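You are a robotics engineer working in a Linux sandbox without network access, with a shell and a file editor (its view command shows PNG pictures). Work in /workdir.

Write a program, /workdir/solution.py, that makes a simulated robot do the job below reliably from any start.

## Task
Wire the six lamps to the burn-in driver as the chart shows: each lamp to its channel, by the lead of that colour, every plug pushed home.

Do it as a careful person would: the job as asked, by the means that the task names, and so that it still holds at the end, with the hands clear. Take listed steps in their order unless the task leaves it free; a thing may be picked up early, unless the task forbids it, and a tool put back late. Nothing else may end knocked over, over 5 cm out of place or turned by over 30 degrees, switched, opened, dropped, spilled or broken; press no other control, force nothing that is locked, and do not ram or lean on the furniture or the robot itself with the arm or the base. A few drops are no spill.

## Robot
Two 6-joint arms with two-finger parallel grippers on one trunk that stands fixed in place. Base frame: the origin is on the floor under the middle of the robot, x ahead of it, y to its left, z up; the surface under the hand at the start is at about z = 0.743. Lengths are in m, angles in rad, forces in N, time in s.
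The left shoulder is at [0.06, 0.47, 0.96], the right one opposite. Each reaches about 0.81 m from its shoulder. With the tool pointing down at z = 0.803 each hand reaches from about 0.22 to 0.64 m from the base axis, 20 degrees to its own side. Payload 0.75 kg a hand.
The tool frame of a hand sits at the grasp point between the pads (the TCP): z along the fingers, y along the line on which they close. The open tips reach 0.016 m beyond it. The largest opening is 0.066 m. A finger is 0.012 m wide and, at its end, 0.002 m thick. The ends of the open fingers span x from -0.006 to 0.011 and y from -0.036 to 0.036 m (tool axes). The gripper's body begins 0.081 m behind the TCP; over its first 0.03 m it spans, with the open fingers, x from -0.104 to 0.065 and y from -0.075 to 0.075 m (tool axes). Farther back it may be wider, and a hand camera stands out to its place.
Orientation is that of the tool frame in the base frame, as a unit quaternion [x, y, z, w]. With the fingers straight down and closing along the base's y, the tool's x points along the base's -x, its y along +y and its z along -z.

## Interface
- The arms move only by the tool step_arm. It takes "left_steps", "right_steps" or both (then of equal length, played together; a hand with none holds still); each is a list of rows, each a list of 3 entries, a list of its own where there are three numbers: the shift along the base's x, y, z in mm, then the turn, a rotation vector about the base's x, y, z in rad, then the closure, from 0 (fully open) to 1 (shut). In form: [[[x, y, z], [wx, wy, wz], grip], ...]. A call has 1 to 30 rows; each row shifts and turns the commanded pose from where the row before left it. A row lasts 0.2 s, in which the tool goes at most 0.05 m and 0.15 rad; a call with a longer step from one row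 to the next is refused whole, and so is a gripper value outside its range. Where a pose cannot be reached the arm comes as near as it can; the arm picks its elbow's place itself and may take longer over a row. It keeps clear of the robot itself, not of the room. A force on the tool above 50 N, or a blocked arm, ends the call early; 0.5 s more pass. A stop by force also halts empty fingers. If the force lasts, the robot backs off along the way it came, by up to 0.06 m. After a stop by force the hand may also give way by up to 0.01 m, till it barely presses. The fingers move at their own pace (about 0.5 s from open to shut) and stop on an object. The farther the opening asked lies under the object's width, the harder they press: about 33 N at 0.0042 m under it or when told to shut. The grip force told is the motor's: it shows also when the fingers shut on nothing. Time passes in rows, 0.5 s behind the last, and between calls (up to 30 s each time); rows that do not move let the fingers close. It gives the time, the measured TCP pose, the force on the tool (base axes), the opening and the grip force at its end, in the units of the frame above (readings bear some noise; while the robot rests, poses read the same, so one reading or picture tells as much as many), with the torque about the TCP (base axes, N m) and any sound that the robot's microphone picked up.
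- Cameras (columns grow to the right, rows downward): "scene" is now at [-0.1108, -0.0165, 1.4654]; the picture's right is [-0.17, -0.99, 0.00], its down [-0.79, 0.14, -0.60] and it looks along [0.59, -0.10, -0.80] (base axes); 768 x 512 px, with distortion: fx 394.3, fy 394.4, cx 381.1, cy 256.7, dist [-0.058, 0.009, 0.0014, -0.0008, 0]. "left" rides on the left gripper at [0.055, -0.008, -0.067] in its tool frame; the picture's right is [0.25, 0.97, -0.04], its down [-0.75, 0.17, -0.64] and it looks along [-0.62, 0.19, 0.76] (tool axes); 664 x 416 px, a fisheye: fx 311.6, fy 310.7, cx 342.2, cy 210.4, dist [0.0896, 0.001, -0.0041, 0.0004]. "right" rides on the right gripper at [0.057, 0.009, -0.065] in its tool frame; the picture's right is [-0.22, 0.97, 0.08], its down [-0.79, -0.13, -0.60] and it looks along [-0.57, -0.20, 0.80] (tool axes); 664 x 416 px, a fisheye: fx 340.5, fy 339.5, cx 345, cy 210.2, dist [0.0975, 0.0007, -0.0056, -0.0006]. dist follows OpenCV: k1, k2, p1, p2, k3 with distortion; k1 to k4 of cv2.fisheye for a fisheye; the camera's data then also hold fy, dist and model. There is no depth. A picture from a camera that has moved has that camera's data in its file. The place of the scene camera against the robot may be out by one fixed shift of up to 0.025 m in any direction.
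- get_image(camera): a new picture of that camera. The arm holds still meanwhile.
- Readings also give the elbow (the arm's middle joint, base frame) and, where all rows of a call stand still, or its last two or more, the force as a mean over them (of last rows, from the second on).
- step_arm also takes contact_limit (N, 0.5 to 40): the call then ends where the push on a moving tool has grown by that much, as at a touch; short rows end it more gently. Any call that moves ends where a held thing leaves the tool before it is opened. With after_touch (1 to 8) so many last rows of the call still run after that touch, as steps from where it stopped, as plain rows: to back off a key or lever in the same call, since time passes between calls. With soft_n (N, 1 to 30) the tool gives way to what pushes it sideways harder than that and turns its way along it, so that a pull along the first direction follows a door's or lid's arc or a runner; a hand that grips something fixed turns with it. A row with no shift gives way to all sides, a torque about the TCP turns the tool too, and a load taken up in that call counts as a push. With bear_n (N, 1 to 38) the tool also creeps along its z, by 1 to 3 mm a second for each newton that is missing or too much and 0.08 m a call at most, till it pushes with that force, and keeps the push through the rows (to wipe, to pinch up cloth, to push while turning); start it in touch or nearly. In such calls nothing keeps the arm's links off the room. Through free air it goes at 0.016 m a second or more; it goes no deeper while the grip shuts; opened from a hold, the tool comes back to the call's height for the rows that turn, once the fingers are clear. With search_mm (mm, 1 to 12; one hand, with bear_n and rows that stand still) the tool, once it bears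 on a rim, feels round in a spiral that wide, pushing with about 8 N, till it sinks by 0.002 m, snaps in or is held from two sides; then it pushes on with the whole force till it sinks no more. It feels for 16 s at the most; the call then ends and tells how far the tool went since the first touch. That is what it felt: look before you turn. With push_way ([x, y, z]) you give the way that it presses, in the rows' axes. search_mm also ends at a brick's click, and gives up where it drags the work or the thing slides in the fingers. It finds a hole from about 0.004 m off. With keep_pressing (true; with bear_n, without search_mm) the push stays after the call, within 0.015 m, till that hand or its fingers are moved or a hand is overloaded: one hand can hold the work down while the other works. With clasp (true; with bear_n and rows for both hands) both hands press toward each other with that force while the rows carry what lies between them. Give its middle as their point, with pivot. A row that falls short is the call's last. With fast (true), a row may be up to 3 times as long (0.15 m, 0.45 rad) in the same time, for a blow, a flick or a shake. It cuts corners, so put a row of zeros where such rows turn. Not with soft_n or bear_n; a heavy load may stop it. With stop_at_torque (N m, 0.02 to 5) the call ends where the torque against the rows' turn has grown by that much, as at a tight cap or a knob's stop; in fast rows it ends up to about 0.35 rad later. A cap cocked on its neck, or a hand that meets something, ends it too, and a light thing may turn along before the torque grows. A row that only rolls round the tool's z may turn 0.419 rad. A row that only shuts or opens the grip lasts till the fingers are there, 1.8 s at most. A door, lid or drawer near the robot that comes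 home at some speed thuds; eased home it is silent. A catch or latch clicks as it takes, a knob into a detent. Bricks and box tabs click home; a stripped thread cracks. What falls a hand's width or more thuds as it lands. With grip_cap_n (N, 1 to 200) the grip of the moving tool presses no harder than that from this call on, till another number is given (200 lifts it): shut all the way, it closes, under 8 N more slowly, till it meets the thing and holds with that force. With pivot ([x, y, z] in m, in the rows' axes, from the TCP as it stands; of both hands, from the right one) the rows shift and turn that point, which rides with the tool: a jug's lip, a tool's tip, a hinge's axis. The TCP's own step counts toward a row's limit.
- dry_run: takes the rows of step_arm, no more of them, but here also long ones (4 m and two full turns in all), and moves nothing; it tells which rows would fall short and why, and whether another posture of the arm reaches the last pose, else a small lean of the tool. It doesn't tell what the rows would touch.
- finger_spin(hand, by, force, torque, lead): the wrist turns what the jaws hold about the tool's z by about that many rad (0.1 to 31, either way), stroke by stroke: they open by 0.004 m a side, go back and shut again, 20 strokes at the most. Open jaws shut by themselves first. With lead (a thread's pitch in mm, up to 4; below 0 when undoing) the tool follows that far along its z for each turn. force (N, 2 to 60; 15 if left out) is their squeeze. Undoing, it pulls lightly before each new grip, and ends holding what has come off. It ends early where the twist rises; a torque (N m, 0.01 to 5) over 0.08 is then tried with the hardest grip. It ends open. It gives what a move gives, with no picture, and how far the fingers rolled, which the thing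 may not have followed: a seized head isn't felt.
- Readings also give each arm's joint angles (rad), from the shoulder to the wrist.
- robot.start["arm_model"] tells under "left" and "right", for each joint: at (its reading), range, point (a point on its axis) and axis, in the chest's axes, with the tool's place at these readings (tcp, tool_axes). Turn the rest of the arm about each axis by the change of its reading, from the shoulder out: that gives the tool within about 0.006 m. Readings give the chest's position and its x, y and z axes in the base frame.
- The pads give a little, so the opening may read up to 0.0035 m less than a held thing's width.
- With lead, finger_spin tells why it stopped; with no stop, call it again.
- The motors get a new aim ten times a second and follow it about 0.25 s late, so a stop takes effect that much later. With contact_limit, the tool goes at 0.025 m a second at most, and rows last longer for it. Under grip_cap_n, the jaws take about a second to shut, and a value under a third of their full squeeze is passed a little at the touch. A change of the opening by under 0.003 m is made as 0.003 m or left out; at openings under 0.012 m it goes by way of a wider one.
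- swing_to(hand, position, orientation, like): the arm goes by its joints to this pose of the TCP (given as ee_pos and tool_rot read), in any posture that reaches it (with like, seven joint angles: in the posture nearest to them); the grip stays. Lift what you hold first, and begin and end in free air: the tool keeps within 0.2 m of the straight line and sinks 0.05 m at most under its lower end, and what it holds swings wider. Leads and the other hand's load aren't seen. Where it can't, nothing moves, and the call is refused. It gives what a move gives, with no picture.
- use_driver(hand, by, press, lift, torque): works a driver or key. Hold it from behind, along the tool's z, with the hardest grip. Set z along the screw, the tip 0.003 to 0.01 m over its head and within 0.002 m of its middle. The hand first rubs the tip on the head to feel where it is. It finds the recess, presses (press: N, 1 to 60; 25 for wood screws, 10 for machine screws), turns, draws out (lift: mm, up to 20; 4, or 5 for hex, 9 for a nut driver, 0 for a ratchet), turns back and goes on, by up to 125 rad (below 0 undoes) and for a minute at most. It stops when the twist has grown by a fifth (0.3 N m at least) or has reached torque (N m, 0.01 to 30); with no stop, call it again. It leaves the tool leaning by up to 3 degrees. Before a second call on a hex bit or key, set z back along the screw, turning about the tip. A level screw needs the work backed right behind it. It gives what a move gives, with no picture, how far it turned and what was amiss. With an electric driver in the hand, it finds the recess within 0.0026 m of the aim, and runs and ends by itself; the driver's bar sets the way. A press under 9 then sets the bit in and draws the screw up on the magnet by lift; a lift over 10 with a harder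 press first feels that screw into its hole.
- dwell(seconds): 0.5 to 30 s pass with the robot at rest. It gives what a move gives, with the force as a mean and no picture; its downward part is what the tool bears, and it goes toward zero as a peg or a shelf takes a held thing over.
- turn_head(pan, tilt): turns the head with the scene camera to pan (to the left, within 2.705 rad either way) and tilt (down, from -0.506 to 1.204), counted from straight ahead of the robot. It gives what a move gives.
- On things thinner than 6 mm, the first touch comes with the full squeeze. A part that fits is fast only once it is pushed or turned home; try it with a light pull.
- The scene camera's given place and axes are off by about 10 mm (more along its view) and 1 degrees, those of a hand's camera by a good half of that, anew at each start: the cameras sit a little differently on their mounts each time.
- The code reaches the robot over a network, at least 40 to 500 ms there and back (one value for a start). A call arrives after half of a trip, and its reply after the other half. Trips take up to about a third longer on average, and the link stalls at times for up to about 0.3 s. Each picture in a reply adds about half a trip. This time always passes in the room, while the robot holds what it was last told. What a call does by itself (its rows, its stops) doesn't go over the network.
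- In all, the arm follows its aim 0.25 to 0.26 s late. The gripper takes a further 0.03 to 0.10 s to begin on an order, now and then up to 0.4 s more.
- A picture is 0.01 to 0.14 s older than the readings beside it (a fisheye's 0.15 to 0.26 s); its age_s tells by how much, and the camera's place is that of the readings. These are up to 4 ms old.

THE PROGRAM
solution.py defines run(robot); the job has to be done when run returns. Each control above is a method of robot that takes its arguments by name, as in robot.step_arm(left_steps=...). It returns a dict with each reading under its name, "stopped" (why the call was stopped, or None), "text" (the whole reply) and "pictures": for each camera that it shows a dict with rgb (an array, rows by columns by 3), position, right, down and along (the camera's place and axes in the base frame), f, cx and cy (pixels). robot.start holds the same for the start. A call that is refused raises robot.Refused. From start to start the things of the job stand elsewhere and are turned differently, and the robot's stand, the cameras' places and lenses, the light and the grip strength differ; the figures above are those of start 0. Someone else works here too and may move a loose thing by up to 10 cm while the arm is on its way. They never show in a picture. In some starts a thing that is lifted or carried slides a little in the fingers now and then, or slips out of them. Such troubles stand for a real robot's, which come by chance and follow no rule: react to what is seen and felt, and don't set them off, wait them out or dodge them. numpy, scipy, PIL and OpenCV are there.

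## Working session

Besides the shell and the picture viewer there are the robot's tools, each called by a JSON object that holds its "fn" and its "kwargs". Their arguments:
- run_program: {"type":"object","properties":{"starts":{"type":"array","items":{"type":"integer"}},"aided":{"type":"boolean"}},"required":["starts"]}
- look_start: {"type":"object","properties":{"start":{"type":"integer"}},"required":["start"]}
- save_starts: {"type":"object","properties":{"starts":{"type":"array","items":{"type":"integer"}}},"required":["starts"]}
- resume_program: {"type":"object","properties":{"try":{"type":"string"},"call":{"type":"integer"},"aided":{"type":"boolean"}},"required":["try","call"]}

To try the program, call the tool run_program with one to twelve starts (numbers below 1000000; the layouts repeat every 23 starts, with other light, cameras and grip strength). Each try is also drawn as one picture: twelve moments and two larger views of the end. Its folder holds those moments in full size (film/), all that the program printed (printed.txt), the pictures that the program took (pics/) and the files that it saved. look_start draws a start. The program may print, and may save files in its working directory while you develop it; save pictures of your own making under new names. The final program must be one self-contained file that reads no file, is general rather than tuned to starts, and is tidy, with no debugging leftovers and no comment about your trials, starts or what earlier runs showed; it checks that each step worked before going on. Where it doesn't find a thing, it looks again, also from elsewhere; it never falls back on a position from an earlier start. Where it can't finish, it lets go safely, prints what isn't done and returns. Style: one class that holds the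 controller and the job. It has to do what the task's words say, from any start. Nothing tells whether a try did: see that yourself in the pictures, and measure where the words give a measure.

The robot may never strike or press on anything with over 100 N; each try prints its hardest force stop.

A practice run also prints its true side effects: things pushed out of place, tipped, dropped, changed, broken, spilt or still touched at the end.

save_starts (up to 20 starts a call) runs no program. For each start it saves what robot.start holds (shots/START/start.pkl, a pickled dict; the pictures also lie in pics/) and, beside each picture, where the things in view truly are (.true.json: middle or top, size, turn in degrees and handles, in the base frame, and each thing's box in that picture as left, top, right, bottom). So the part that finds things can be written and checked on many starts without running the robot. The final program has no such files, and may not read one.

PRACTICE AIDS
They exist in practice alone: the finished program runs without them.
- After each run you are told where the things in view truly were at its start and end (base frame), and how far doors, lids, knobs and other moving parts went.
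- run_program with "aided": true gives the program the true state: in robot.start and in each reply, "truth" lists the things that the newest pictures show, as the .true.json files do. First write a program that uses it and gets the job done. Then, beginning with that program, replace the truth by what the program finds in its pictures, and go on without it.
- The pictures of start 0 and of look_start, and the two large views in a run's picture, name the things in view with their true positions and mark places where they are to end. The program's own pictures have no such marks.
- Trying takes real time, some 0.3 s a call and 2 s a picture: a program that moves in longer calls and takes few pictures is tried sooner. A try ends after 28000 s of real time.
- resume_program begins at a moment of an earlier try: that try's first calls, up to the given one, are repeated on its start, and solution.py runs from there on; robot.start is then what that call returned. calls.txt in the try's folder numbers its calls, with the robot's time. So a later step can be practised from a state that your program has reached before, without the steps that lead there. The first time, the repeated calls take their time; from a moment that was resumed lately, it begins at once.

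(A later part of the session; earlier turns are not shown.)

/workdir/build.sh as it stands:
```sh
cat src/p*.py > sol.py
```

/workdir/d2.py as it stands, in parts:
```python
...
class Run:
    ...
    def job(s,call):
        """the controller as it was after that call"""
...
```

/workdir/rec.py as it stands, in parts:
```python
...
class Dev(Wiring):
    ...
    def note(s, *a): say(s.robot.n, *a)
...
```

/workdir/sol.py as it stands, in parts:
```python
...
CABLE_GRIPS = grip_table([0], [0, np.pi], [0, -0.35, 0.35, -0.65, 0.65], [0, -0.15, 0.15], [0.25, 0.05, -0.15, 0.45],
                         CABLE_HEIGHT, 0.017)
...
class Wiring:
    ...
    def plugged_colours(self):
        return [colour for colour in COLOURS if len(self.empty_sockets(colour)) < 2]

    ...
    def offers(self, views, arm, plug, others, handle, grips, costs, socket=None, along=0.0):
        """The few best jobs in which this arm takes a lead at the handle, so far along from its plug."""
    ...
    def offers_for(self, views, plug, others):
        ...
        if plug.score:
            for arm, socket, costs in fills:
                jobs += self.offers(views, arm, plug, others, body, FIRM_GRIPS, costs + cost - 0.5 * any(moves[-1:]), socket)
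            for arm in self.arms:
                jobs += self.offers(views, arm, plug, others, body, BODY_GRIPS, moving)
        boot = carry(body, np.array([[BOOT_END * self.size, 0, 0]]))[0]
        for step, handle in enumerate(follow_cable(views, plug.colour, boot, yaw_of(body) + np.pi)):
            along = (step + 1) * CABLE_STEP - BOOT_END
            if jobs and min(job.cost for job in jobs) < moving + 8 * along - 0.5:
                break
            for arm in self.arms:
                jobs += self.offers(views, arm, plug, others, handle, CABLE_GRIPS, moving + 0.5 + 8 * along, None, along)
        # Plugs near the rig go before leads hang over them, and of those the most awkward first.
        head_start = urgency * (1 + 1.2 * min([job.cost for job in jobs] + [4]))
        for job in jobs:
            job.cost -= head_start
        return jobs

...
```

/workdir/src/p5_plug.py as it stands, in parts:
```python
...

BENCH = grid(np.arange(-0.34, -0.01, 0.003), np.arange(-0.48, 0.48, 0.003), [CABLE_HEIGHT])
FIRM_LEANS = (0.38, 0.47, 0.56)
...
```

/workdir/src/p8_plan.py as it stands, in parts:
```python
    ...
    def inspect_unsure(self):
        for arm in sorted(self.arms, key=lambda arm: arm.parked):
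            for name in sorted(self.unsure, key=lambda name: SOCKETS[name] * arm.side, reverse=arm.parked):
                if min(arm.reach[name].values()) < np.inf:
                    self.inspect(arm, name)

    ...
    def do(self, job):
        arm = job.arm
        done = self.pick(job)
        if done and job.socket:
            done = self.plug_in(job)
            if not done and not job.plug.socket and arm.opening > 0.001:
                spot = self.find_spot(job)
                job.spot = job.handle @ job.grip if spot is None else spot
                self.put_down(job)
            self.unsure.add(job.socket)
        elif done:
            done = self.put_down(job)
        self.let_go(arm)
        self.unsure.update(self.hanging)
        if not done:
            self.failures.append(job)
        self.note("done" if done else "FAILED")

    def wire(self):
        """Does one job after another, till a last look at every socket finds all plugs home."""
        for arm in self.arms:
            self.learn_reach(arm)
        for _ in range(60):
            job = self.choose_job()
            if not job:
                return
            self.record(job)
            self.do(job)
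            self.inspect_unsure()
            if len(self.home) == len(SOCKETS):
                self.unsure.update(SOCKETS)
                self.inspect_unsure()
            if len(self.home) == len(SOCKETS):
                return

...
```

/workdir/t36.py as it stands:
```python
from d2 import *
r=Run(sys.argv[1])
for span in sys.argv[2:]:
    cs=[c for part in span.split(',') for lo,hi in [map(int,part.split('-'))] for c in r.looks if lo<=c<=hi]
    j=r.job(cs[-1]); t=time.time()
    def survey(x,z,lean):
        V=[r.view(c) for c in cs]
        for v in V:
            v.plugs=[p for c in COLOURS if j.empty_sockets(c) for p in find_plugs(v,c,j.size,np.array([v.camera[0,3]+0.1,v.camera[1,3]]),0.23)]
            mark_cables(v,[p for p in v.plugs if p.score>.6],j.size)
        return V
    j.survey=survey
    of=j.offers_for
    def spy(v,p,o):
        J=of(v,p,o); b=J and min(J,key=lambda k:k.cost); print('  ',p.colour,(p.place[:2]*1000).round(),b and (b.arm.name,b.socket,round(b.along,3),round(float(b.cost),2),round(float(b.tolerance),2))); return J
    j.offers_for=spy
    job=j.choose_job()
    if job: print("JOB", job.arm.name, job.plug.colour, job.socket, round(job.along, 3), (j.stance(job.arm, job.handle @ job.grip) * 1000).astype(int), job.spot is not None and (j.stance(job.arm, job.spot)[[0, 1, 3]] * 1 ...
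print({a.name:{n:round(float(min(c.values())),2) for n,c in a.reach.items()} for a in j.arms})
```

```bash
cd /workdir && cat > ed.py <<'E'
def sub(path,old,new,count=1):
    path='src/'+path; s=open(path).read(); assert old in s,(path,old); open(path,'w').write(s.replace(old,new,count))
def cut(path,start,end,new):
    path='src/'+path; s=open(path).read(); a=s.index(start); b=s.index(end,a) if end else len(s); open(path,'w').write(s[:a]+new+s[b:])
E
python3 - <<'E'
from ed import *
sub('p5_plug.py',"np.arange(-0.48, 0.48, 0.003)","np.arange(-0.48, 0.48, 0.0035)")
sub('p8_plan.py','''        self.unsure.update(self.hanging)
        if not done:
            self.failures.append(job)
        self.note("done" if done else "FAILED")
''','''        self.unsure.update(self.hanging)
        self.inspect_unsure()
        if not (job.socket in self.home if job.socket else done):
            self.failures.append(job)
            self.note("FAILED")
''')
sub('p8_plan.py','''            self.do(job)
            self.inspect_unsure()
''','''            self.do(job)
''')
E
sh build.sh; export OMP_NUM_THREADS=1 OPENBLAS_NUM_THREADS=1; python3 t36.py 013_start0 130-142 467-473 576-588 | grep -v '^   '; python3 t36.py 013_start20 523-535; python3 t36.py 013_start12 570-585 660-674
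```

```text
plugs r98(-85,77,-2.2) r96(-19,120,-1.6) o98(-284,-79,1.6) y96(-251,162,-1.3) g98(-110,-74,1.2) g99(-73,-54,1.6) b100(-251,32,-1.9) w96(-55,-212,1.2) w96(-12,-189,1.6) missing 0
JOB left red None 0.217 [-101  296    5 -924  150  249] [ -294   420 -1828] 3.6
plugs w78(-12,-189,1.5) missing 1
JOB right white None 0.33 [  -88  -414     5 -1255   150   249] [-101 -155 -353] 0.7
plugs w81(-10,-190,1.6) missing 0
JOB right white None 0.298 [ -71 -439    5 -626  149  450] [-113 -408  626] 0.9
{'left': {'A': 0.0, 'B': 0.0, 'C': 0.0, '1': 0.03, '2': 0.15, '3': 0.25, '4': 0.62, '5': inf, '6': inf, 'D': inf, 'E': inf, 'F': inf}, 'right': {'A': inf, 'B': inf, 'C': inf, '1': inf, '2': 0.67, '3': 0.25, '4': 0.15, '5': 0.05, '6': 0.0, 'D': 0.0, 'E': 0.0, 'F': 0.0}}
plugs missing 1
plugs missing 1
plugs o0(-295,-160,1.6) missing 0
   orange [-295. -160.] ('right', None, 0.034, 4.85, 0.5)
JOB right orange None 0.034 [-294 -191    3 1600    0  250] [-269 -107    0] 2.3
{'left': {'A': 0.0, 'B': 0.0, 'C': 0.0, '1': 0.0, '2': 0.0, '3': 0.0, '4': 0.09, '5': 0.2, '6': 0.35, 'D': inf, 'E': inf, 'F': inf}, 'right': {'A': inf, 'B': inf, 'C': inf, '1': inf, '2': inf, '3': inf, '4': inf, '5': inf, '6': 0.61, 'D': 0.05, 'E': 0.0, 'F': 0.0}}
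plugs g81(-10,-7,0.9) missing 1
   green [-10.  -7.] ('right', None, 0.378, -1.16, 0.5)
JOB right green None 0.378 [-138 -168    3 2137    0  250] [-137 -227 1045] 1.2
plugs w74(-61,-46,-0.2) missing 0
   white [-61. -46.] ('right', None, 0.162, -1.61, 0.5)
JOB right white None 0.162 [-167 -128    3 1097    0  250] [-257 -299  909] 1.0
{'left': {'A': 0.0, 'B': 0.0, 'C': 0.0, '1': 0.0, '2': 0.0, '3': 0.0, '4': 0.0, '5': 0.14, '6': 0.25, 'D': inf, 'E': inf, 'F': inf}, 'right': {'A': inf, 'B': inf, 'C': inf, '1': inf, '2': inf, '3': inf, '4': 0.56, '5': 0.25, '6': 0.11, 'D': 0.0, 'E': 0.0, 'F': 0.0}}
```

```bash
cd /workdir && python3 - <<'E'
from ed import *
sub('p8_plan.py','''            if jobs and min(job.cost for job in jobs) < moving + 8 * along - 0.5:
                break
            for arm in self.arms:
                jobs += self.offers(views, arm, plug, others, handle, CABLE_GRIPS, moving + 0.5 + 8 * along, None, along)
''','''            dragging = moving + 0.5 + 8 * along + 20 * max(along - 0.2, 0) * (plug.colour in self.plugged_colours())
            if jobs and min(job.cost for job in jobs) < dragging - 1:
                break
            for arm in self.arms:
                jobs += self.offers(views, arm, plug, others, handle, CABLE_GRIPS, dragging, None, along)
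''')
E
sh build.sh; cat sol.py rec.py > solution.py; python3 -c "import ast;ast.parse(open('solution.py').read())"; df -h . | tail -1; du -sh runs
```

```text
/dev/vda        252G  4.1G   78G   5% /
2.5G	runs
```

{"fn": "run_program", "kwargs": {"starts": [46,47,48,49,50,51,52,53,54,55,56,57]}}

```text
start 46: the program did not end by itself; ended at 860 s after 367 calls; force stops 0; side effects: none; picture: runs/014_start46/film.png
truly, at the start (base frame, m): red lead middle [0.46, 0.193, 0.747]; red plug middle [0.453, 0.045, 0.75], turned 142.0 degrees; red plug middle [0.514, 0.095, 0.75], turned -122.0 degrees; blue lead middle [0.354, 0.136, 0.746]; blue plug middle [0.286, 0.007, 0.75], turned 60.0 degrees; blue plug middle [0.332, -0.008, 0.75], turned 74.0 degrees; yellow lead middle [0.35, 0.259, 0.747]; yellow plug middle [0.291, 0.136, 0.75], turned -115.0 degrees; yellow plug middle [0.427, 0.116, 0.75], turned -44.0 degrees; green lead middle [0.421, -0.218, 0.746]; green plug middle [0.428, -0.091, 0.75], turned -137.0 degrees; green plug middle [0.466, -0.071, 0.75], turned 71.0 degrees; white lead middle [0.492, -0.36, 0.746]; white plug middle [0.479, -0.231, 0.75], turned -47.0 degrees; white plug middle [0.522, -0.209, 0.75], turned 120.0 degrees; orange lead middle [0.25, -0.259, 0.746]
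truly, at the end (base frame, m): red lead middle [0.419, 0.423, 0.753]; red plug middle [0.295, 0.378, 0.75], turned -170.0 degrees; red plug middle [0.534, 0.325, 0.785], turned -29.0 degrees; blue lead middle [0.354, 0.133, 0.746]; blue plug middle [0.29, 0.002, 0.75], turned 72.0 degrees; blue plug middle [0.332, -0.008, 0.75], turned 170.0 degrees; yellow lead middle [0.373, 0.265, 0.754]; yellow plug middle [0.291, 0.136, 0.75], turned -128.0 degrees; yellow plug middle [0.531, 0.177, 0.785], turned 90.0 degrees; green lead middle [0.324, -0.195, 0.757]; green plug middle [0.302, -0.042, 0.752], turned -77.0 degrees; green plug middle [0.523, -0.224, 0.785], turned -132.0 degrees; white lead middle [0.348, -0.24, 0.77]; white plug middle [0.521, -0.299, 0.785], turned -3.0 degrees; white plug middle [0.352, -0.113, 0.75], turned 121.0 degrees; orange lead middle [0.247, -0.258, 0.746]

start 47: the program ran to its end; ended at 1376 s after 670 calls; force stops 1, the hardest at 50 N; side effects: none; picture: runs/014_start47/film.png
truly, at the start (base frame, m): red lead middle [0.482, 0.202, 0.748]; red plug middle [0.409, 0.058, 0.752], turned 59.0 degrees; red plug middle [0.543, 0.063, 0.752], turned 34.0 degrees; blue lead middle [0.287, 0.382, 0.749]; blue plug middle [0.28, 0.237, 0.752], turned 97.0 degrees; blue plug middle [0.312, 0.242, 0.752], turned -74.0 degrees; yellow lead middle [0.356, 0.348, 0.748]; yellow plug middle [0.359, 0.199, 0.752], turned 82.0 degrees; yellow plug middle [0.377, 0.21, 0.752], turned 95.0 degrees; green lead middle [0.271, 0.025, 0.748]; green plug middle [0.29, 0.163, 0.752], turned -7.0 degrees; green plug middle [0.346, 0.152, 0.752], turned -103.0 degrees; white lead middle [0.51, -0.147, 0.749]; white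 plug middle [0.435, -0.036, 0.752], turned -120.0 degrees; white plug middle [0.496, 0.009, 0.752], turned 57.0 degrees; orange lead middle [0.362, -0.285, 0.748]
truly, at the end (base frame, m): red lead middle [0.425, 0.287, 0.764]; red plug middle [0.549, 0.142, 0.789], turned 91.0 degrees; red plug middle [0.543, 0.432, 0.789], turned -133.0 degrees; blue lead middle [0.42, 0.226, 0.767]; blue plug middle [0.549, 0.101, 0.789], turned 85.0 degrees; blue plug middle [0.545, 0.355, 0.789], turned 163.0 degrees; yellow lead middle [0.422, 0.148, 0.764]; yellow plug middle [0.551, 0.019, 0.789], turned 90.0 degrees; yellow plug middle [0.546, 0.278, 0.789], turned 176.0 degrees; green lead middle [0.473, -0.004, 0.778]; green plug middle [0.553, -0.118, 0.79], turned 171.0 degrees; green plug middle [0.548, 0.182, 0.789], turned -157.0 degrees; white lead middle [0.437, -0.117, 0.762]; white plug middle [0.555, -0.195, 0.789], turned -61.0 degrees; white plug middle [0.552, -0.023, 0.789], turned 92.0 degrees; orange lead middle [0.463, -0.11, 0.774]
All twelve plugs are home.

start 48: the program did not end by itself; ended at 2192 s after 1119 calls; force stops 5, the hardest at 50 N; side effects: none; picture: runs/014_start48/film.png
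truly, at the start (base frame, m): red lead middle [0.474, 0.242, 0.753]; red plug middle [0.448, 0.087, 0.756], turned 176.0 degrees; red plug middle [0.512, 0.122, 0.756], turned 105.0 degrees; blue lead middle [0.317, 0.228, 0.753]; blue plug middle [0.225, 0.117, 0.756], turned -84.0 degrees; blue plug middle [0.379, 0.067, 0.756], turned 129.0 degrees; yellow lead middle [0.435, 0.466, 0.753]; yellow plug middle [0.323, 0.371, 0.756], turned -147.0 degrees; yellow plug middle [0.44, 0.311, 0.756], turned 92.0 degrees; green lead middle [0.41, -0.206, 0.753]; green plug middle [0.407, -0.083, 0.756], turned -133.0 degrees; green plug middle [0.433, -0.049, 0.756], turned 70.0 degrees; white lead middle [0.489, -0.175, 0.753]; white plug middle [0.504, -0.04, 0.756], turned 18.0 degrees; white plug middle [0.537, -0.032, 0.756], turned 55.0 degrees; orange lead middle [0.296, -0.146, 0.753]
truly, at the end (base frame, m): red lead middle [0.474, 0.313, 0.787]; red plug middle [0.492, 0.476, 0.793], turned 113.0 degrees; red plug middle [0.527, 0.188, 0.793], turned -83.0 degrees; blue lead middle [0.423, 0.262, 0.769]; blue plug middle [0.501, 0.399, 0.794], turned -15.0 degrees; blue plug middle [0.532, 0.147, 0.793], turned 95.0 degrees; yellow lead middle [0.402, 0.201, 0.766]; yellow plug middle [0.541, 0.065, 0.793], turned 97.0 degrees; yellow plug middle [0.511, 0.323, 0.793], turned -162.0 degrees; green lead middle [0.431, 0.042, 0.769]; green plug middle [0.519, 0.228, 0.792], turned -70.0 degrees; green plug middle [0.558, -0.071, 0.793], turned 96.0 degrees; white lead middle [0.467, -0.103, 0.772]; white plug middle [0.567, -0.146, 0.793], turned -12.0 degrees; white plug middle [0.546, 0.024, 0.793], turned 99.0 degrees; orange lead middle [0.445, -0.071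, 0.772]

start 49: the program ran to its end; ended at 1602 s after 813 calls; force stops 7, the hardest at 50 N; side effects: none; picture: runs/014_start49/film.png
truly, at the start (base frame, m): red lead middle [0.425, 0.172, 0.744]; red plug middle [0.416, 0.005, 0.748], turned 79.0 degrees; red plug middle [0.467, 0.08, 0.748], turned -124.0 degrees; blue lead middle [0.269, 0.135, 0.745]; blue plug middle [0.282, 0.007, 0.748], turned -38.0 degrees; blue plug middle [0.253, -0.016, 0.748], turned 18.0 degrees; yellow lead middle [0.38, 0.32, 0.744]; yellow plug middle [0.336, 0.198, 0.748], turned -130.0 degrees; yellow plug middle [0.36, 0.171, 0.748], turned 41.0 degrees; green lead middle [0.373, -0.307, 0.744]; green plug middle [0.383, -0.168, 0.748], turned -122.0 degrees; green plug middle [0.403, -0.168, 0.748], turned 102.0 degrees; white lead middle [0.471, -0.23, 0.745]; white plug middle [0.485, -0.081, 0.748], turned -88.0 degrees; white plug middle [0.47, -0.1, 0.748], turned -60.0 degrees; orange lead middle [0.299, -0.275, 0.744]
truly, at the end (base frame, m): red lead middle [0.458, 0.169, 0.761]; red plug middle [0.545, 0.057, 0.782], turned 89.0 degrees; red plug middle [0.56, 0.346, 0.782], turned -94.0 degrees; blue lead middle [0.447, 0.151, 0.763]; blue plug middle [0.556, 0.273, 0.782], turned 126.0 degrees; blue plug middle [0.543, 0.019, 0.783], turned 84.0 degrees; yellow lead middle [0.448, 0.09, 0.764]; yellow plug middle [0.552, 0.201, 0.782], turned 171.0 degrees; yellow plug middle [0.539, -0.059, 0.782], turned -96.0 degrees; green lead middle [0.447, -0.05, 0.768]; green plug middle [0.531, -0.203, 0.783], turned 139.0 degrees; green plug middle [0.546, 0.096, 0.784], turned -105.0 degrees; white lead middle [0.488,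 -0.107, 0.773]; white plug middle [0.527, -0.275, 0.783], turned 175.0 degrees; white plug middle [0.537, -0.098, 0.783], turned -89.0 degrees; orange lead middle [0.454, -0.18, 0.756]
All twelve plugs are home.

start 50: the program did not end by itself; ended at 282 s after 118 calls; force stops 0; side effects: none; picture: runs/014_start50/film.png
truly, at the start (base frame, m): red lead middle [0.461, 0.222, 0.744]; red plug middle [0.459, 0.111, 0.748], turned -142.0 degrees; red plug middle [0.448, 0.064, 0.748], turned 6.0 degrees; blue lead middle [0.226, 0.258, 0.745]; blue plug middle [0.201, 0.119, 0.748], turned -82.0 degrees; blue plug middle [0.261, 0.155, 0.748], turned -71.0 degrees; yellow lead middle [0.366, 0.25, 0.744]; yellow plug middle [0.313, 0.143, 0.748], turned -112.0 degrees; yellow plug middle [0.417, 0.082, 0.748], turned 113.0 degrees; green lead middle [0.302, -0.081, 0.744]; green plug middle [0.277, 0.098, 0.748], turned 120.0 degrees; green plug middle [0.404, -0.014, 0.748], turned -129.0 degrees; white lead middle [0.482, -0.133, 0.745]; white plug middle [0.496, -0.011, 0.748], turned -156.0 degrees; white plug middle [0.469, 0.02, 0.748], turned 165.0 degrees; orange lead middle [0.215, -0.139, 0.744]
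truly, at the end (base frame, m): red lead middle [0.368, 0.207, 0.746]; red plug middle [0.352, 0.076, 0.748], turned -84.0 degrees; red plug middle [0.452, 0.066, 0.748], turned 74.0 degrees; blue lead middle [0.226, 0.258, 0.745]; blue plug middle [0.201, 0.119, 0.748], turned -82.0 degrees; blue plug middle [0.261, 0.155, 0.748], turned -71.0 degrees; yellow lead middle [0.368, 0.247, 0.744]; yellow plug middle [0.302, 0.136, 0.748], turned -134.0 degrees; yellow plug middle [0.417, 0.082, 0.748], turned 119.0 degrees; green lead middle [0.302, -0.081, 0.744]; green plug middle [0.277, 0.098, 0.748], turned 118.0 degrees; green plug middle [0.404, -0.014, 0.748], turned -129.0 degrees; white lead middle [0.282, -0.259, 0.744]; white plug middle [0.318, -0.182, 0.75], turned -17.0 degrees; white plug middle [0.378, -0.114, 0.748], turned -143.0 degrees; orange lead middle [0.215, -0.139, 0.744]

start 51: the program did not end by itself; ended at 159 s after 79 calls; force stops 0; side effects: none; picture: runs/014_start51/film.png
truly, at the start (base frame, m): red lead middle [0.497, 0.268, 0.746]; red plug middle [0.474, 0.118, 0.75], turned 67.0 degrees; red plug middle [0.496, 0.137, 0.75], turned -82.0 degrees; blue lead middle [0.24, 0.412, 0.746]; blue plug middle [0.236, 0.273, 0.75], turned 94.0 degrees; blue plug middle [0.279, 0.27, 0.75], turned 127.0 degrees; yellow lead middle [0.394, 0.372, 0.746]; yellow plug middle [0.323, 0.249, 0.75], turned -82.0 degrees; yellow plug middle [0.387, 0.224, 0.75], turned 93.0 degrees; green lead middle [0.368, -0.023, 0.747]; green plug middle [0.31, 0.1, 0.75], turned 58.0 degrees; green plug middle [0.398, 0.125, 0.75], turned -134.0 degrees; white lead middle [0.375, -0.163, 0.746]; white plug middle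 [0.462, -0.072, 0.75], turned -113.0 degrees; white plug middle [0.503, -0.073, 0.75], turned 31.0 degrees; orange lead middle [0.258, -0.062, 0.746]
truly, at the end (base frame, m): red lead middle [0.497, 0.268, 0.746]; red plug middle [0.474, 0.118, 0.75], turned 67.0 degrees; red plug middle [0.496, 0.137, 0.75], turned -82.0 degrees; blue lead middle [0.24, 0.412, 0.746]; blue plug middle [0.236, 0.273, 0.75], turned 94.0 degrees; blue plug middle [0.279, 0.27, 0.75], turned 127.0 degrees; yellow lead middle [0.394, 0.372, 0.746]; yellow plug middle [0.323, 0.249, 0.75], turned -82.0 degrees; yellow plug middle [0.387, 0.224, 0.75], turned 93.0 degrees; green lead middle [0.369, -0.023, 0.747]; green plug middle [0.31, 0.1, 0.75], turned 50.0 degrees; green plug middle [0.398, 0.125, 0.75], turned -147.0 degrees; white lead middle [0.345, -0.161, 0.747]; white plug middle [0.456, -0.066, 0.75], turned -85.0 degrees; white plug middle [0.379, -0.028, 0.75], turned -118.0 degrees; orange lead middle [0.258, -0.062, 0.746]

start 52: the program did not end by itself; ended at 196 s after 89 calls; force stops 1, the hardest at 50 N; side effects: bi white lead is still touched; picture: runs/014_start52/film.png
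truly, at the start (base frame, m): red lead middle [0.414, 0.213, 0.752]; red plug middle [0.322, 0.094, 0.755], turned -22.0 degrees; red plug middle [0.436, 0.062, 0.755], turned 38.0 degrees; blue lead middle [0.287, 0.199, 0.752]; blue plug middle [0.274, 0.066, 0.755], turned -82.0 degrees; blue plug middle [0.294, 0.05, 0.755], turned 87.0 degrees; yellow lead middle [0.422, 0.274, 0.752]; yellow plug middle [0.325, 0.164, 0.755], turned -168.0 degrees; yellow plug middle [0.455, 0.113, 0.755], turned 129.0 degrees; green lead middle [0.349, -0.267, 0.752]; green plug middle [0.384, -0.127, 0.755], turned 63.0 degrees; green plug middle [0.428, -0.146, 0.755], turned 72.0 degrees; white lead middle [0.451, -0.11, 0.753]; white plug middle [0.426, 0.034, 0.755], turned 79.0 degrees; white plug middle [0.472, 0.027, 0.755], turned 107.0 degrees; orange lead middle [0.319, -0.194, 0.754]
truly, at the end (base frame, m): red lead middle [0.414, 0.213, 0.752]; red plug middle [0.322, 0.094, 0.755], turned -22.0 degrees; red plug middle [0.436, 0.062, 0.755], turned 38.0 degrees; blue lead middle [0.287, 0.199, 0.752]; blue plug middle [0.274, 0.066, 0.755], turned -82.0 degrees; blue plug middle [0.294, 0.05, 0.755], turned 87.0 degrees; yellow lead middle [0.422, 0.274, 0.752]; yellow plug middle [0.325, 0.164, 0.755], turned -168.0 degrees; yellow plug middle [0.455, 0.113, 0.755], turned 129.0 degrees; green lead middle [0.349, -0.267, 0.752]; green plug middle [0.384, -0.127, 0.755], turned -15.0 degrees; green plug middle [0.428, -0.146, 0.755], turned 111.0 degrees; white lead middle [0.403, -0.099, 0.758]; white plug middle [0.426, 0.033, 0.755], turned 28.0 degrees; white plug middle [0.379, 0.014, 0.766], turned 157.0 degrees; orange lead middle [0.319, -0.194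, 0.754]

start 53: the program did not end by itself; ended at 1055 s after 547 calls; force stops 4, the hardest at 58 N; side effects: none; picture: runs/014_start53/film.png
truly, at the start (base frame, m): red lead middle [0.482, 0.095, 0.738]; red plug middle [0.425, -0.034, 0.741], turned 165.0 degrees; red plug middle [0.473, -0.03, 0.741], turned 21.0 degrees; blue lead middle [0.28, 0.304, 0.737]; blue plug middle [0.302, 0.146, 0.741], turned 136.0 degrees; blue plug middle [0.355, 0.207, 0.741], turned -54.0 degrees; yellow lead middle [0.416, 0.249, 0.737]; yellow plug middle [0.377, 0.114, 0.741], turned -85.0 degrees; yellow plug middle [0.45, 0.109, 0.742], turned 131.0 degrees; green lead middle [0.402, -0.153, 0.739]; green plug middle [0.337, -0.027, 0.741], turned 110.0 degrees; green plug middle [0.382, -0.013, 0.741], turned 133.0 degrees; white lead middle [0.326, -0.279, 0.739]; white plug middle [0.4, -0.153, 0.741], turned 125.0 degrees; white plug middle [0.434, -0.188, 0.741], turned 145.0 degrees; orange lead middle [0.335, -0.32, 0.739]
truly, at the end (base frame, m): red lead middle [0.439, 0.185, 0.762]; red plug middle [0.534, 0.027, 0.774], turned -99.0 degrees; red plug middle [0.565, 0.314, 0.774], turned -95.0 degrees; blue lead middle [0.375, 0.291, 0.745]; blue plug middle [0.302, 0.144, 0.741], turned -144.0 degrees; blue plug middle [0.557, 0.245, 0.773], turned -179.0 degrees; yellow lead middle [0.407, 0.249, 0.743]; yellow plug middle [0.368, 0.093, 0.741], turned -76.0 degrees; yellow plug middle [0.55, 0.175, 0.773], turned 128.0 degrees; green lead middle [0.477, -0.22, 0.768]; green plug middle [0.505, -0.233, 0.773], turned 2.0 degrees; green plug middle [0.534, -0.04, 0.747], turned -106.0 degrees; white lead middle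 [0.374, -0.207, 0.75]; white plug middle [0.515, -0.121, 0.772], turned -10.0 degrees; white plug middle [0.498, -0.302, 0.773], turned 71.0 degrees; orange lead middle [0.38, -0.308, 0.745]

start 54: the program did not end by itself; ended at 452 s after 199 calls; force stops 0; side effects: bi white lead a is still touched; picture: runs/014_start54/film.png
truly, at the start (base frame, m): red lead middle [0.471, 0.413, 0.745]; red plug middle [0.493, 0.313, 0.748], turned -125.0 degrees; red plug middle [0.524, 0.268, 0.747], turned 129.0 degrees; blue lead middle [0.334, 0.29, 0.744]; blue plug middle [0.334, 0.147, 0.747], turned 118.0 degrees; blue plug middle [0.381, 0.157, 0.747], turned 105.0 degrees; yellow lead middle [0.327, 0.447, 0.744]; yellow plug middle [0.343, 0.313, 0.748], turned -101.0 degrees; yellow plug middle [0.391, 0.324, 0.747], turned -73.0 degrees; green lead middle [0.404, -0.033, 0.747]; green plug middle [0.389, 0.113, 0.748], turned -49.0 degrees; green plug middle [0.401, 0.079, 0.747], turned -71.0 degrees; white lead middle [0.462, 0.029, 0.745]; white plug middle [0.463, 0.174, 0.747], turned -74.0 degrees; white plug middle [0.532, 0.153, 0.747], turned -95.0 degrees; orange lead middle [0.342, -0.044, 0.744]
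truly, at the end (base frame, m): red lead middle [0.433, 0.401, 0.751]; red plug middle [0.382, 0.389, 0.747], turned -15.0 degrees; red plug middle [0.528, 0.246, 0.781], turned -13.0 degrees; blue lead middle [0.334, 0.29, 0.744]; blue plug middle [0.334, 0.147, 0.747], turned 119.0 degrees; blue plug middle [0.381, 0.157, 0.747], turned 157.0 degrees; yellow lead middle [0.323, 0.446, 0.744]; yellow plug middle [0.343, 0.313, 0.748], turned -102.0 degrees; yellow plug middle [0.39, 0.322, 0.747], turned -132.0 degrees; green lead middle [0.401, -0.032, 0.747]; green plug middle [0.394, 0.115, 0.749], turned -67.0 degrees; green plug middle [0.391, 0.087, 0.748], turned -54.0 degrees; white lead middle [0.377, -0.011, 0.753]; white plug middle [0.533, 0.097, 0.781], turned 71.0 degrees; white plug middle [0.416, -0.008, 0.75], turned -71.0 degrees; orange lead middle [0.341, -0.044, 0.744]

start 55: the program did not end by itself; ended at 219 s after 92 calls; force stops 0; side effects: bi white lead b is still touched; picture: runs/014_start55/film.png
truly, at the start (base frame, m): red lead middle [0.483, 0.319, 0.735]; red plug middle [0.431, 0.212, 0.739], turned -123.0 degrees; red plug middle [0.522, 0.151, 0.739], turned 134.0 degrees; blue lead middle [0.365, 0.41, 0.735]; blue plug middle [0.271, 0.296, 0.739], turned 53.0 degrees; blue plug middle [0.315, 0.279, 0.739], turned 95.0 degrees; yellow lead middle [0.302, 0.285, 0.737]; yellow plug middle [0.367, 0.156, 0.739], turned 129.0 degrees; yellow plug middle [0.405, 0.185, 0.739], turned 118.0 degrees; green lead middle [0.388, -0.043, 0.739]; green plug middle [0.389, 0.068, 0.741], turned -160.0 degrees; green plug middle [0.44, 0.102, 0.739], turned 124.0 degrees; white lead middle [0.434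, -0.126, 0.736]; white plug middle [0.471, 0.036, 0.739], turned 147.0 degrees; white plug middle [0.463, -0.029, 0.739], turned -156.0 degrees; orange lead middle [0.381, -0.059, 0.736]
truly, at the end (base frame, m): red lead middle [0.429, 0.097, 0.738]; red plug middle [0.439, 0.183, 0.739], turned -169.0 degrees; red plug middle [0.293, 0.17, 0.739], turned 144.0 degrees; blue lead middle [0.365, 0.41, 0.735]; blue plug middle [0.271, 0.296, 0.739], turned 54.0 degrees; blue plug middle [0.315, 0.279, 0.739], turned 95.0 degrees; yellow lead middle [0.302, 0.285, 0.737]; yellow plug middle [0.367, 0.156, 0.739], turned 129.0 degrees; yellow plug middle [0.405, 0.186, 0.739], turned 113.0 degrees; green lead middle [0.388, -0.043, 0.739]; green plug middle [0.389, 0.068, 0.741], turned -159.0 degrees; green plug middle [0.44, 0.101, 0.739], turned 122.0 degrees; white lead middle [0.407, -0.157, 0.748]; white plug middle [0.477, 0.018, 0.739], turned -54.0 degrees; white plug middle [0.533, -0.175, 0.787], turned -125.0 degrees; orange lead middle [0.381, -0.059, 0.736]

start 56: the program ran to its end; ended at 1848 s after 862 calls; force stops 2, the hardest at 50 N; side effects: none; picture: runs/014_start56/film.png
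truly, at the start (base frame, m): red lead middle [0.442, 0.285, 0.743]; red plug middle [0.461, 0.131, 0.747], turned 48.0 degrees; red plug middle [0.466, 0.163, 0.747], turned -78.0 degrees; blue lead middle [0.341, 0.477, 0.743]; blue plug middle [0.335, 0.33, 0.747], turned 63.0 degrees; blue plug middle [0.353, 0.342, 0.747], turned 75.0 degrees; yellow lead middle [0.352, 0.384, 0.744]; yellow plug middle [0.346, 0.243, 0.747], turned 146.0 degrees; yellow plug middle [0.394, 0.247, 0.747], turned 128.0 degrees; green lead middle [0.36, 0.061, 0.743]; green plug middle [0.306, 0.197, 0.747], turned -8.0 degrees; green plug middle [0.374, 0.197, 0.747], turned 75.0 degrees; white lead middle [0.44, -0.085, 0.743]; white plug middle [0.455, 0.032, 0.747], turned -89.0 degrees; white plug middle [0.523, 0.059, 0.747], turned 43.0 degrees; orange lead middle [0.272, -0.139, 0.745]
truly, at the end (base frame, m): red lead middle [0.433, 0.381, 0.757]; red plug middle [0.539, 0.215, 0.78], turned -119.0 degrees; red plug middle [0.562, 0.503, 0.781], turned -71.0 degrees; blue lead middle [0.454, 0.328, 0.769]; blue plug middle [0.556, 0.432, 0.782], turned -8.0 degrees; blue plug middle [0.536, 0.177, 0.781], turned -54.0 degrees; yellow lead middle [0.42, 0.255, 0.754]; yellow plug middle [0.529, 0.102, 0.78], turned 86.0 degrees; yellow plug middle [0.55, 0.361, 0.78], turned 63.0 degrees; green lead middle [0.476, 0.08, 0.765]; green plug middle [0.516, -0.045, 0.78], turned 3.0 degrees; green plug middle [0.542, 0.252, 0.78], turned -94.0 degrees; white lead middle [0.422, -0.029, 0.759]; white plug middle [0.526, 0.064, 0.78], turned 85.0 degrees; white plug middle [0.51, -0.116, 0.78], turned -114.0 degrees; orange lead middle [0.433, -0.011, 0.762]
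All twelve plugs are home.

start 57: the program did not end by itself; ended at 490 s after 247 calls; force stops 0; side effects: bi red lead b is still touched; picture: runs/014_start57/film.png
truly, at the start (base frame, m): red lead middle [0.373, 0.14, 0.737]; red plug middle [0.343, -0.002, 0.74], turned 61.0 degrees; red plug middle [0.391, -0.005, 0.74], turned -3.0 degrees; blue lead middle [0.304, 0.156, 0.738]; blue plug middle [0.241, 0.029, 0.74], turned 164.0 degrees; blue plug middle [0.307, 0.014, 0.74], turned -147.0 degrees; yellow lead middle [0.421, 0.329, 0.736]; yellow plug middle [0.379, 0.194, 0.74], turned -89.0 degrees; yellow plug middle [0.459, 0.185, 0.74], turned -117.0 degrees; green lead middle [0.403, -0.229, 0.736]; green plug middle [0.348, -0.1, 0.74], turned -5.0 degrees; green plug middle [0.373, -0.085, 0.74], turned 160.0 degrees; white lead middle [0.45, -0.206, 0.738]; white plug middle [0.426, -0.057, 0.74], turned 82.0 degrees; white plug middle [0.488, -0.085, 0.74], turned -149.0 degrees; orange lead middle [0.245, -0.274, 0.736]
truly, at the end (base frame, m): red lead middle [0.394, 0.229, 0.744]; red plug middle [0.343, -0.001, 0.74], turned 23.0 degrees; red plug middle [0.489, 0.372, 0.776], turned -5.0 degrees; blue lead middle [0.306, 0.156, 0.739]; blue plug middle [0.241, 0.029, 0.74], turned 167.0 degrees; blue plug middle [0.307, 0.013, 0.74], turned -165.0 degrees; yellow lead middle [0.411, 0.324, 0.747]; yellow plug middle [0.375, 0.195, 0.741], turned -77.0 degrees; yellow plug middle [0.494, 0.22, 0.775], turned 109.0 degrees; green lead middle [0.402, -0.228, 0.736]; green plug middle [0.347, -0.1, 0.74], turned 82.0 degrees; green plug middle [0.371, -0.085, 0.74], turned 140.0 degrees; white lead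 middle [0.344, -0.198, 0.749]; white plug middle [0.511, -0.253, 0.777], turned -174.0 degrees; white plug middle [0.269, -0.034, 0.74], turned -98.0 degrees; orange lead middle [0.229, -0.257, 0.736]
```

```bash
cd /workdir; free -m; for s in 46 48 50 51 52 53 54 55 57; do echo "== $s $(stat -c %y runs/014_start$s/out.txt | cut -c12-19)"; tail -n 2 runs/014_start$s/out.txt | cut -c1-160; tail -n 3 runs/014_start$s/printed.txt | cut -c1-200; tail -n 1 runs/014_start$s/calls.txt | cut -c1-120; done; tail -qn1 runs/014_start{47,49,56}/out.txt; (dmesg 2>/dev/null | grep -i 'killed\|oom' | tail -12 | cut -c1-200)
```

```text
               total        used        free      shared  buff/cache   available
Mem:            3983         271        3803          13          64        3711
Swap:              0           0           0
== 46 02:02:57
348    blocked [0.0 0.1 0.1] 0.5
350    shut 0.0117
367 859.5 s get_image
== 48 02:29:50
1119 plugs missing 0
1119 JOB left green 1 0.0 13.45 2.15 [ -20  102   45    7 -249  367] False
1119 2192.2 s get_image
== 50 01:47:39
107    blocked [0.0 0.1 0.1] 0.5
111    shut 0.0029
118 281.8 s step_arm
== 51 01:45:23
58    blocked [1.0 0.7 0.1] 0.5
60    shut 0.0129
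79 159.0 s get_image
== 52 01:45:48
84    blocked [0.0 0.1 0.1] 0.5
88    shut 0.0022
89 195.6 s step_arm
== 53 02:09:33
541 inspect 6 1.0 [-4.6 -0.5 -0.1 11.0 4.4 18.3] True
541 FAILED
547 1054.5 s get_image
== 54 01:50:53
196    held 0.92 0.92 [4.0 -0.0 -1.4 11.9 1.1 570.8] 87 0.0109
198    pin [0.1 -0.4 0.0] roll -0.1 stretch 0.519
199 451.4 s step_arm
== 55 01:46:55
89    shut 0.012
91    held 0.86 0.86 [-2.5 0.2 -1.0 5.2 0.3 376.2] None 0.012
92 219.2 s step_arm
== 57 01:58:01
245    push 24 5.2 27 False
246    push 28 8.0 37 True
247 490.1 s step_arm
real 1894 cpu 120
real 2319 cpu 133
real 2446 cpu 146
```

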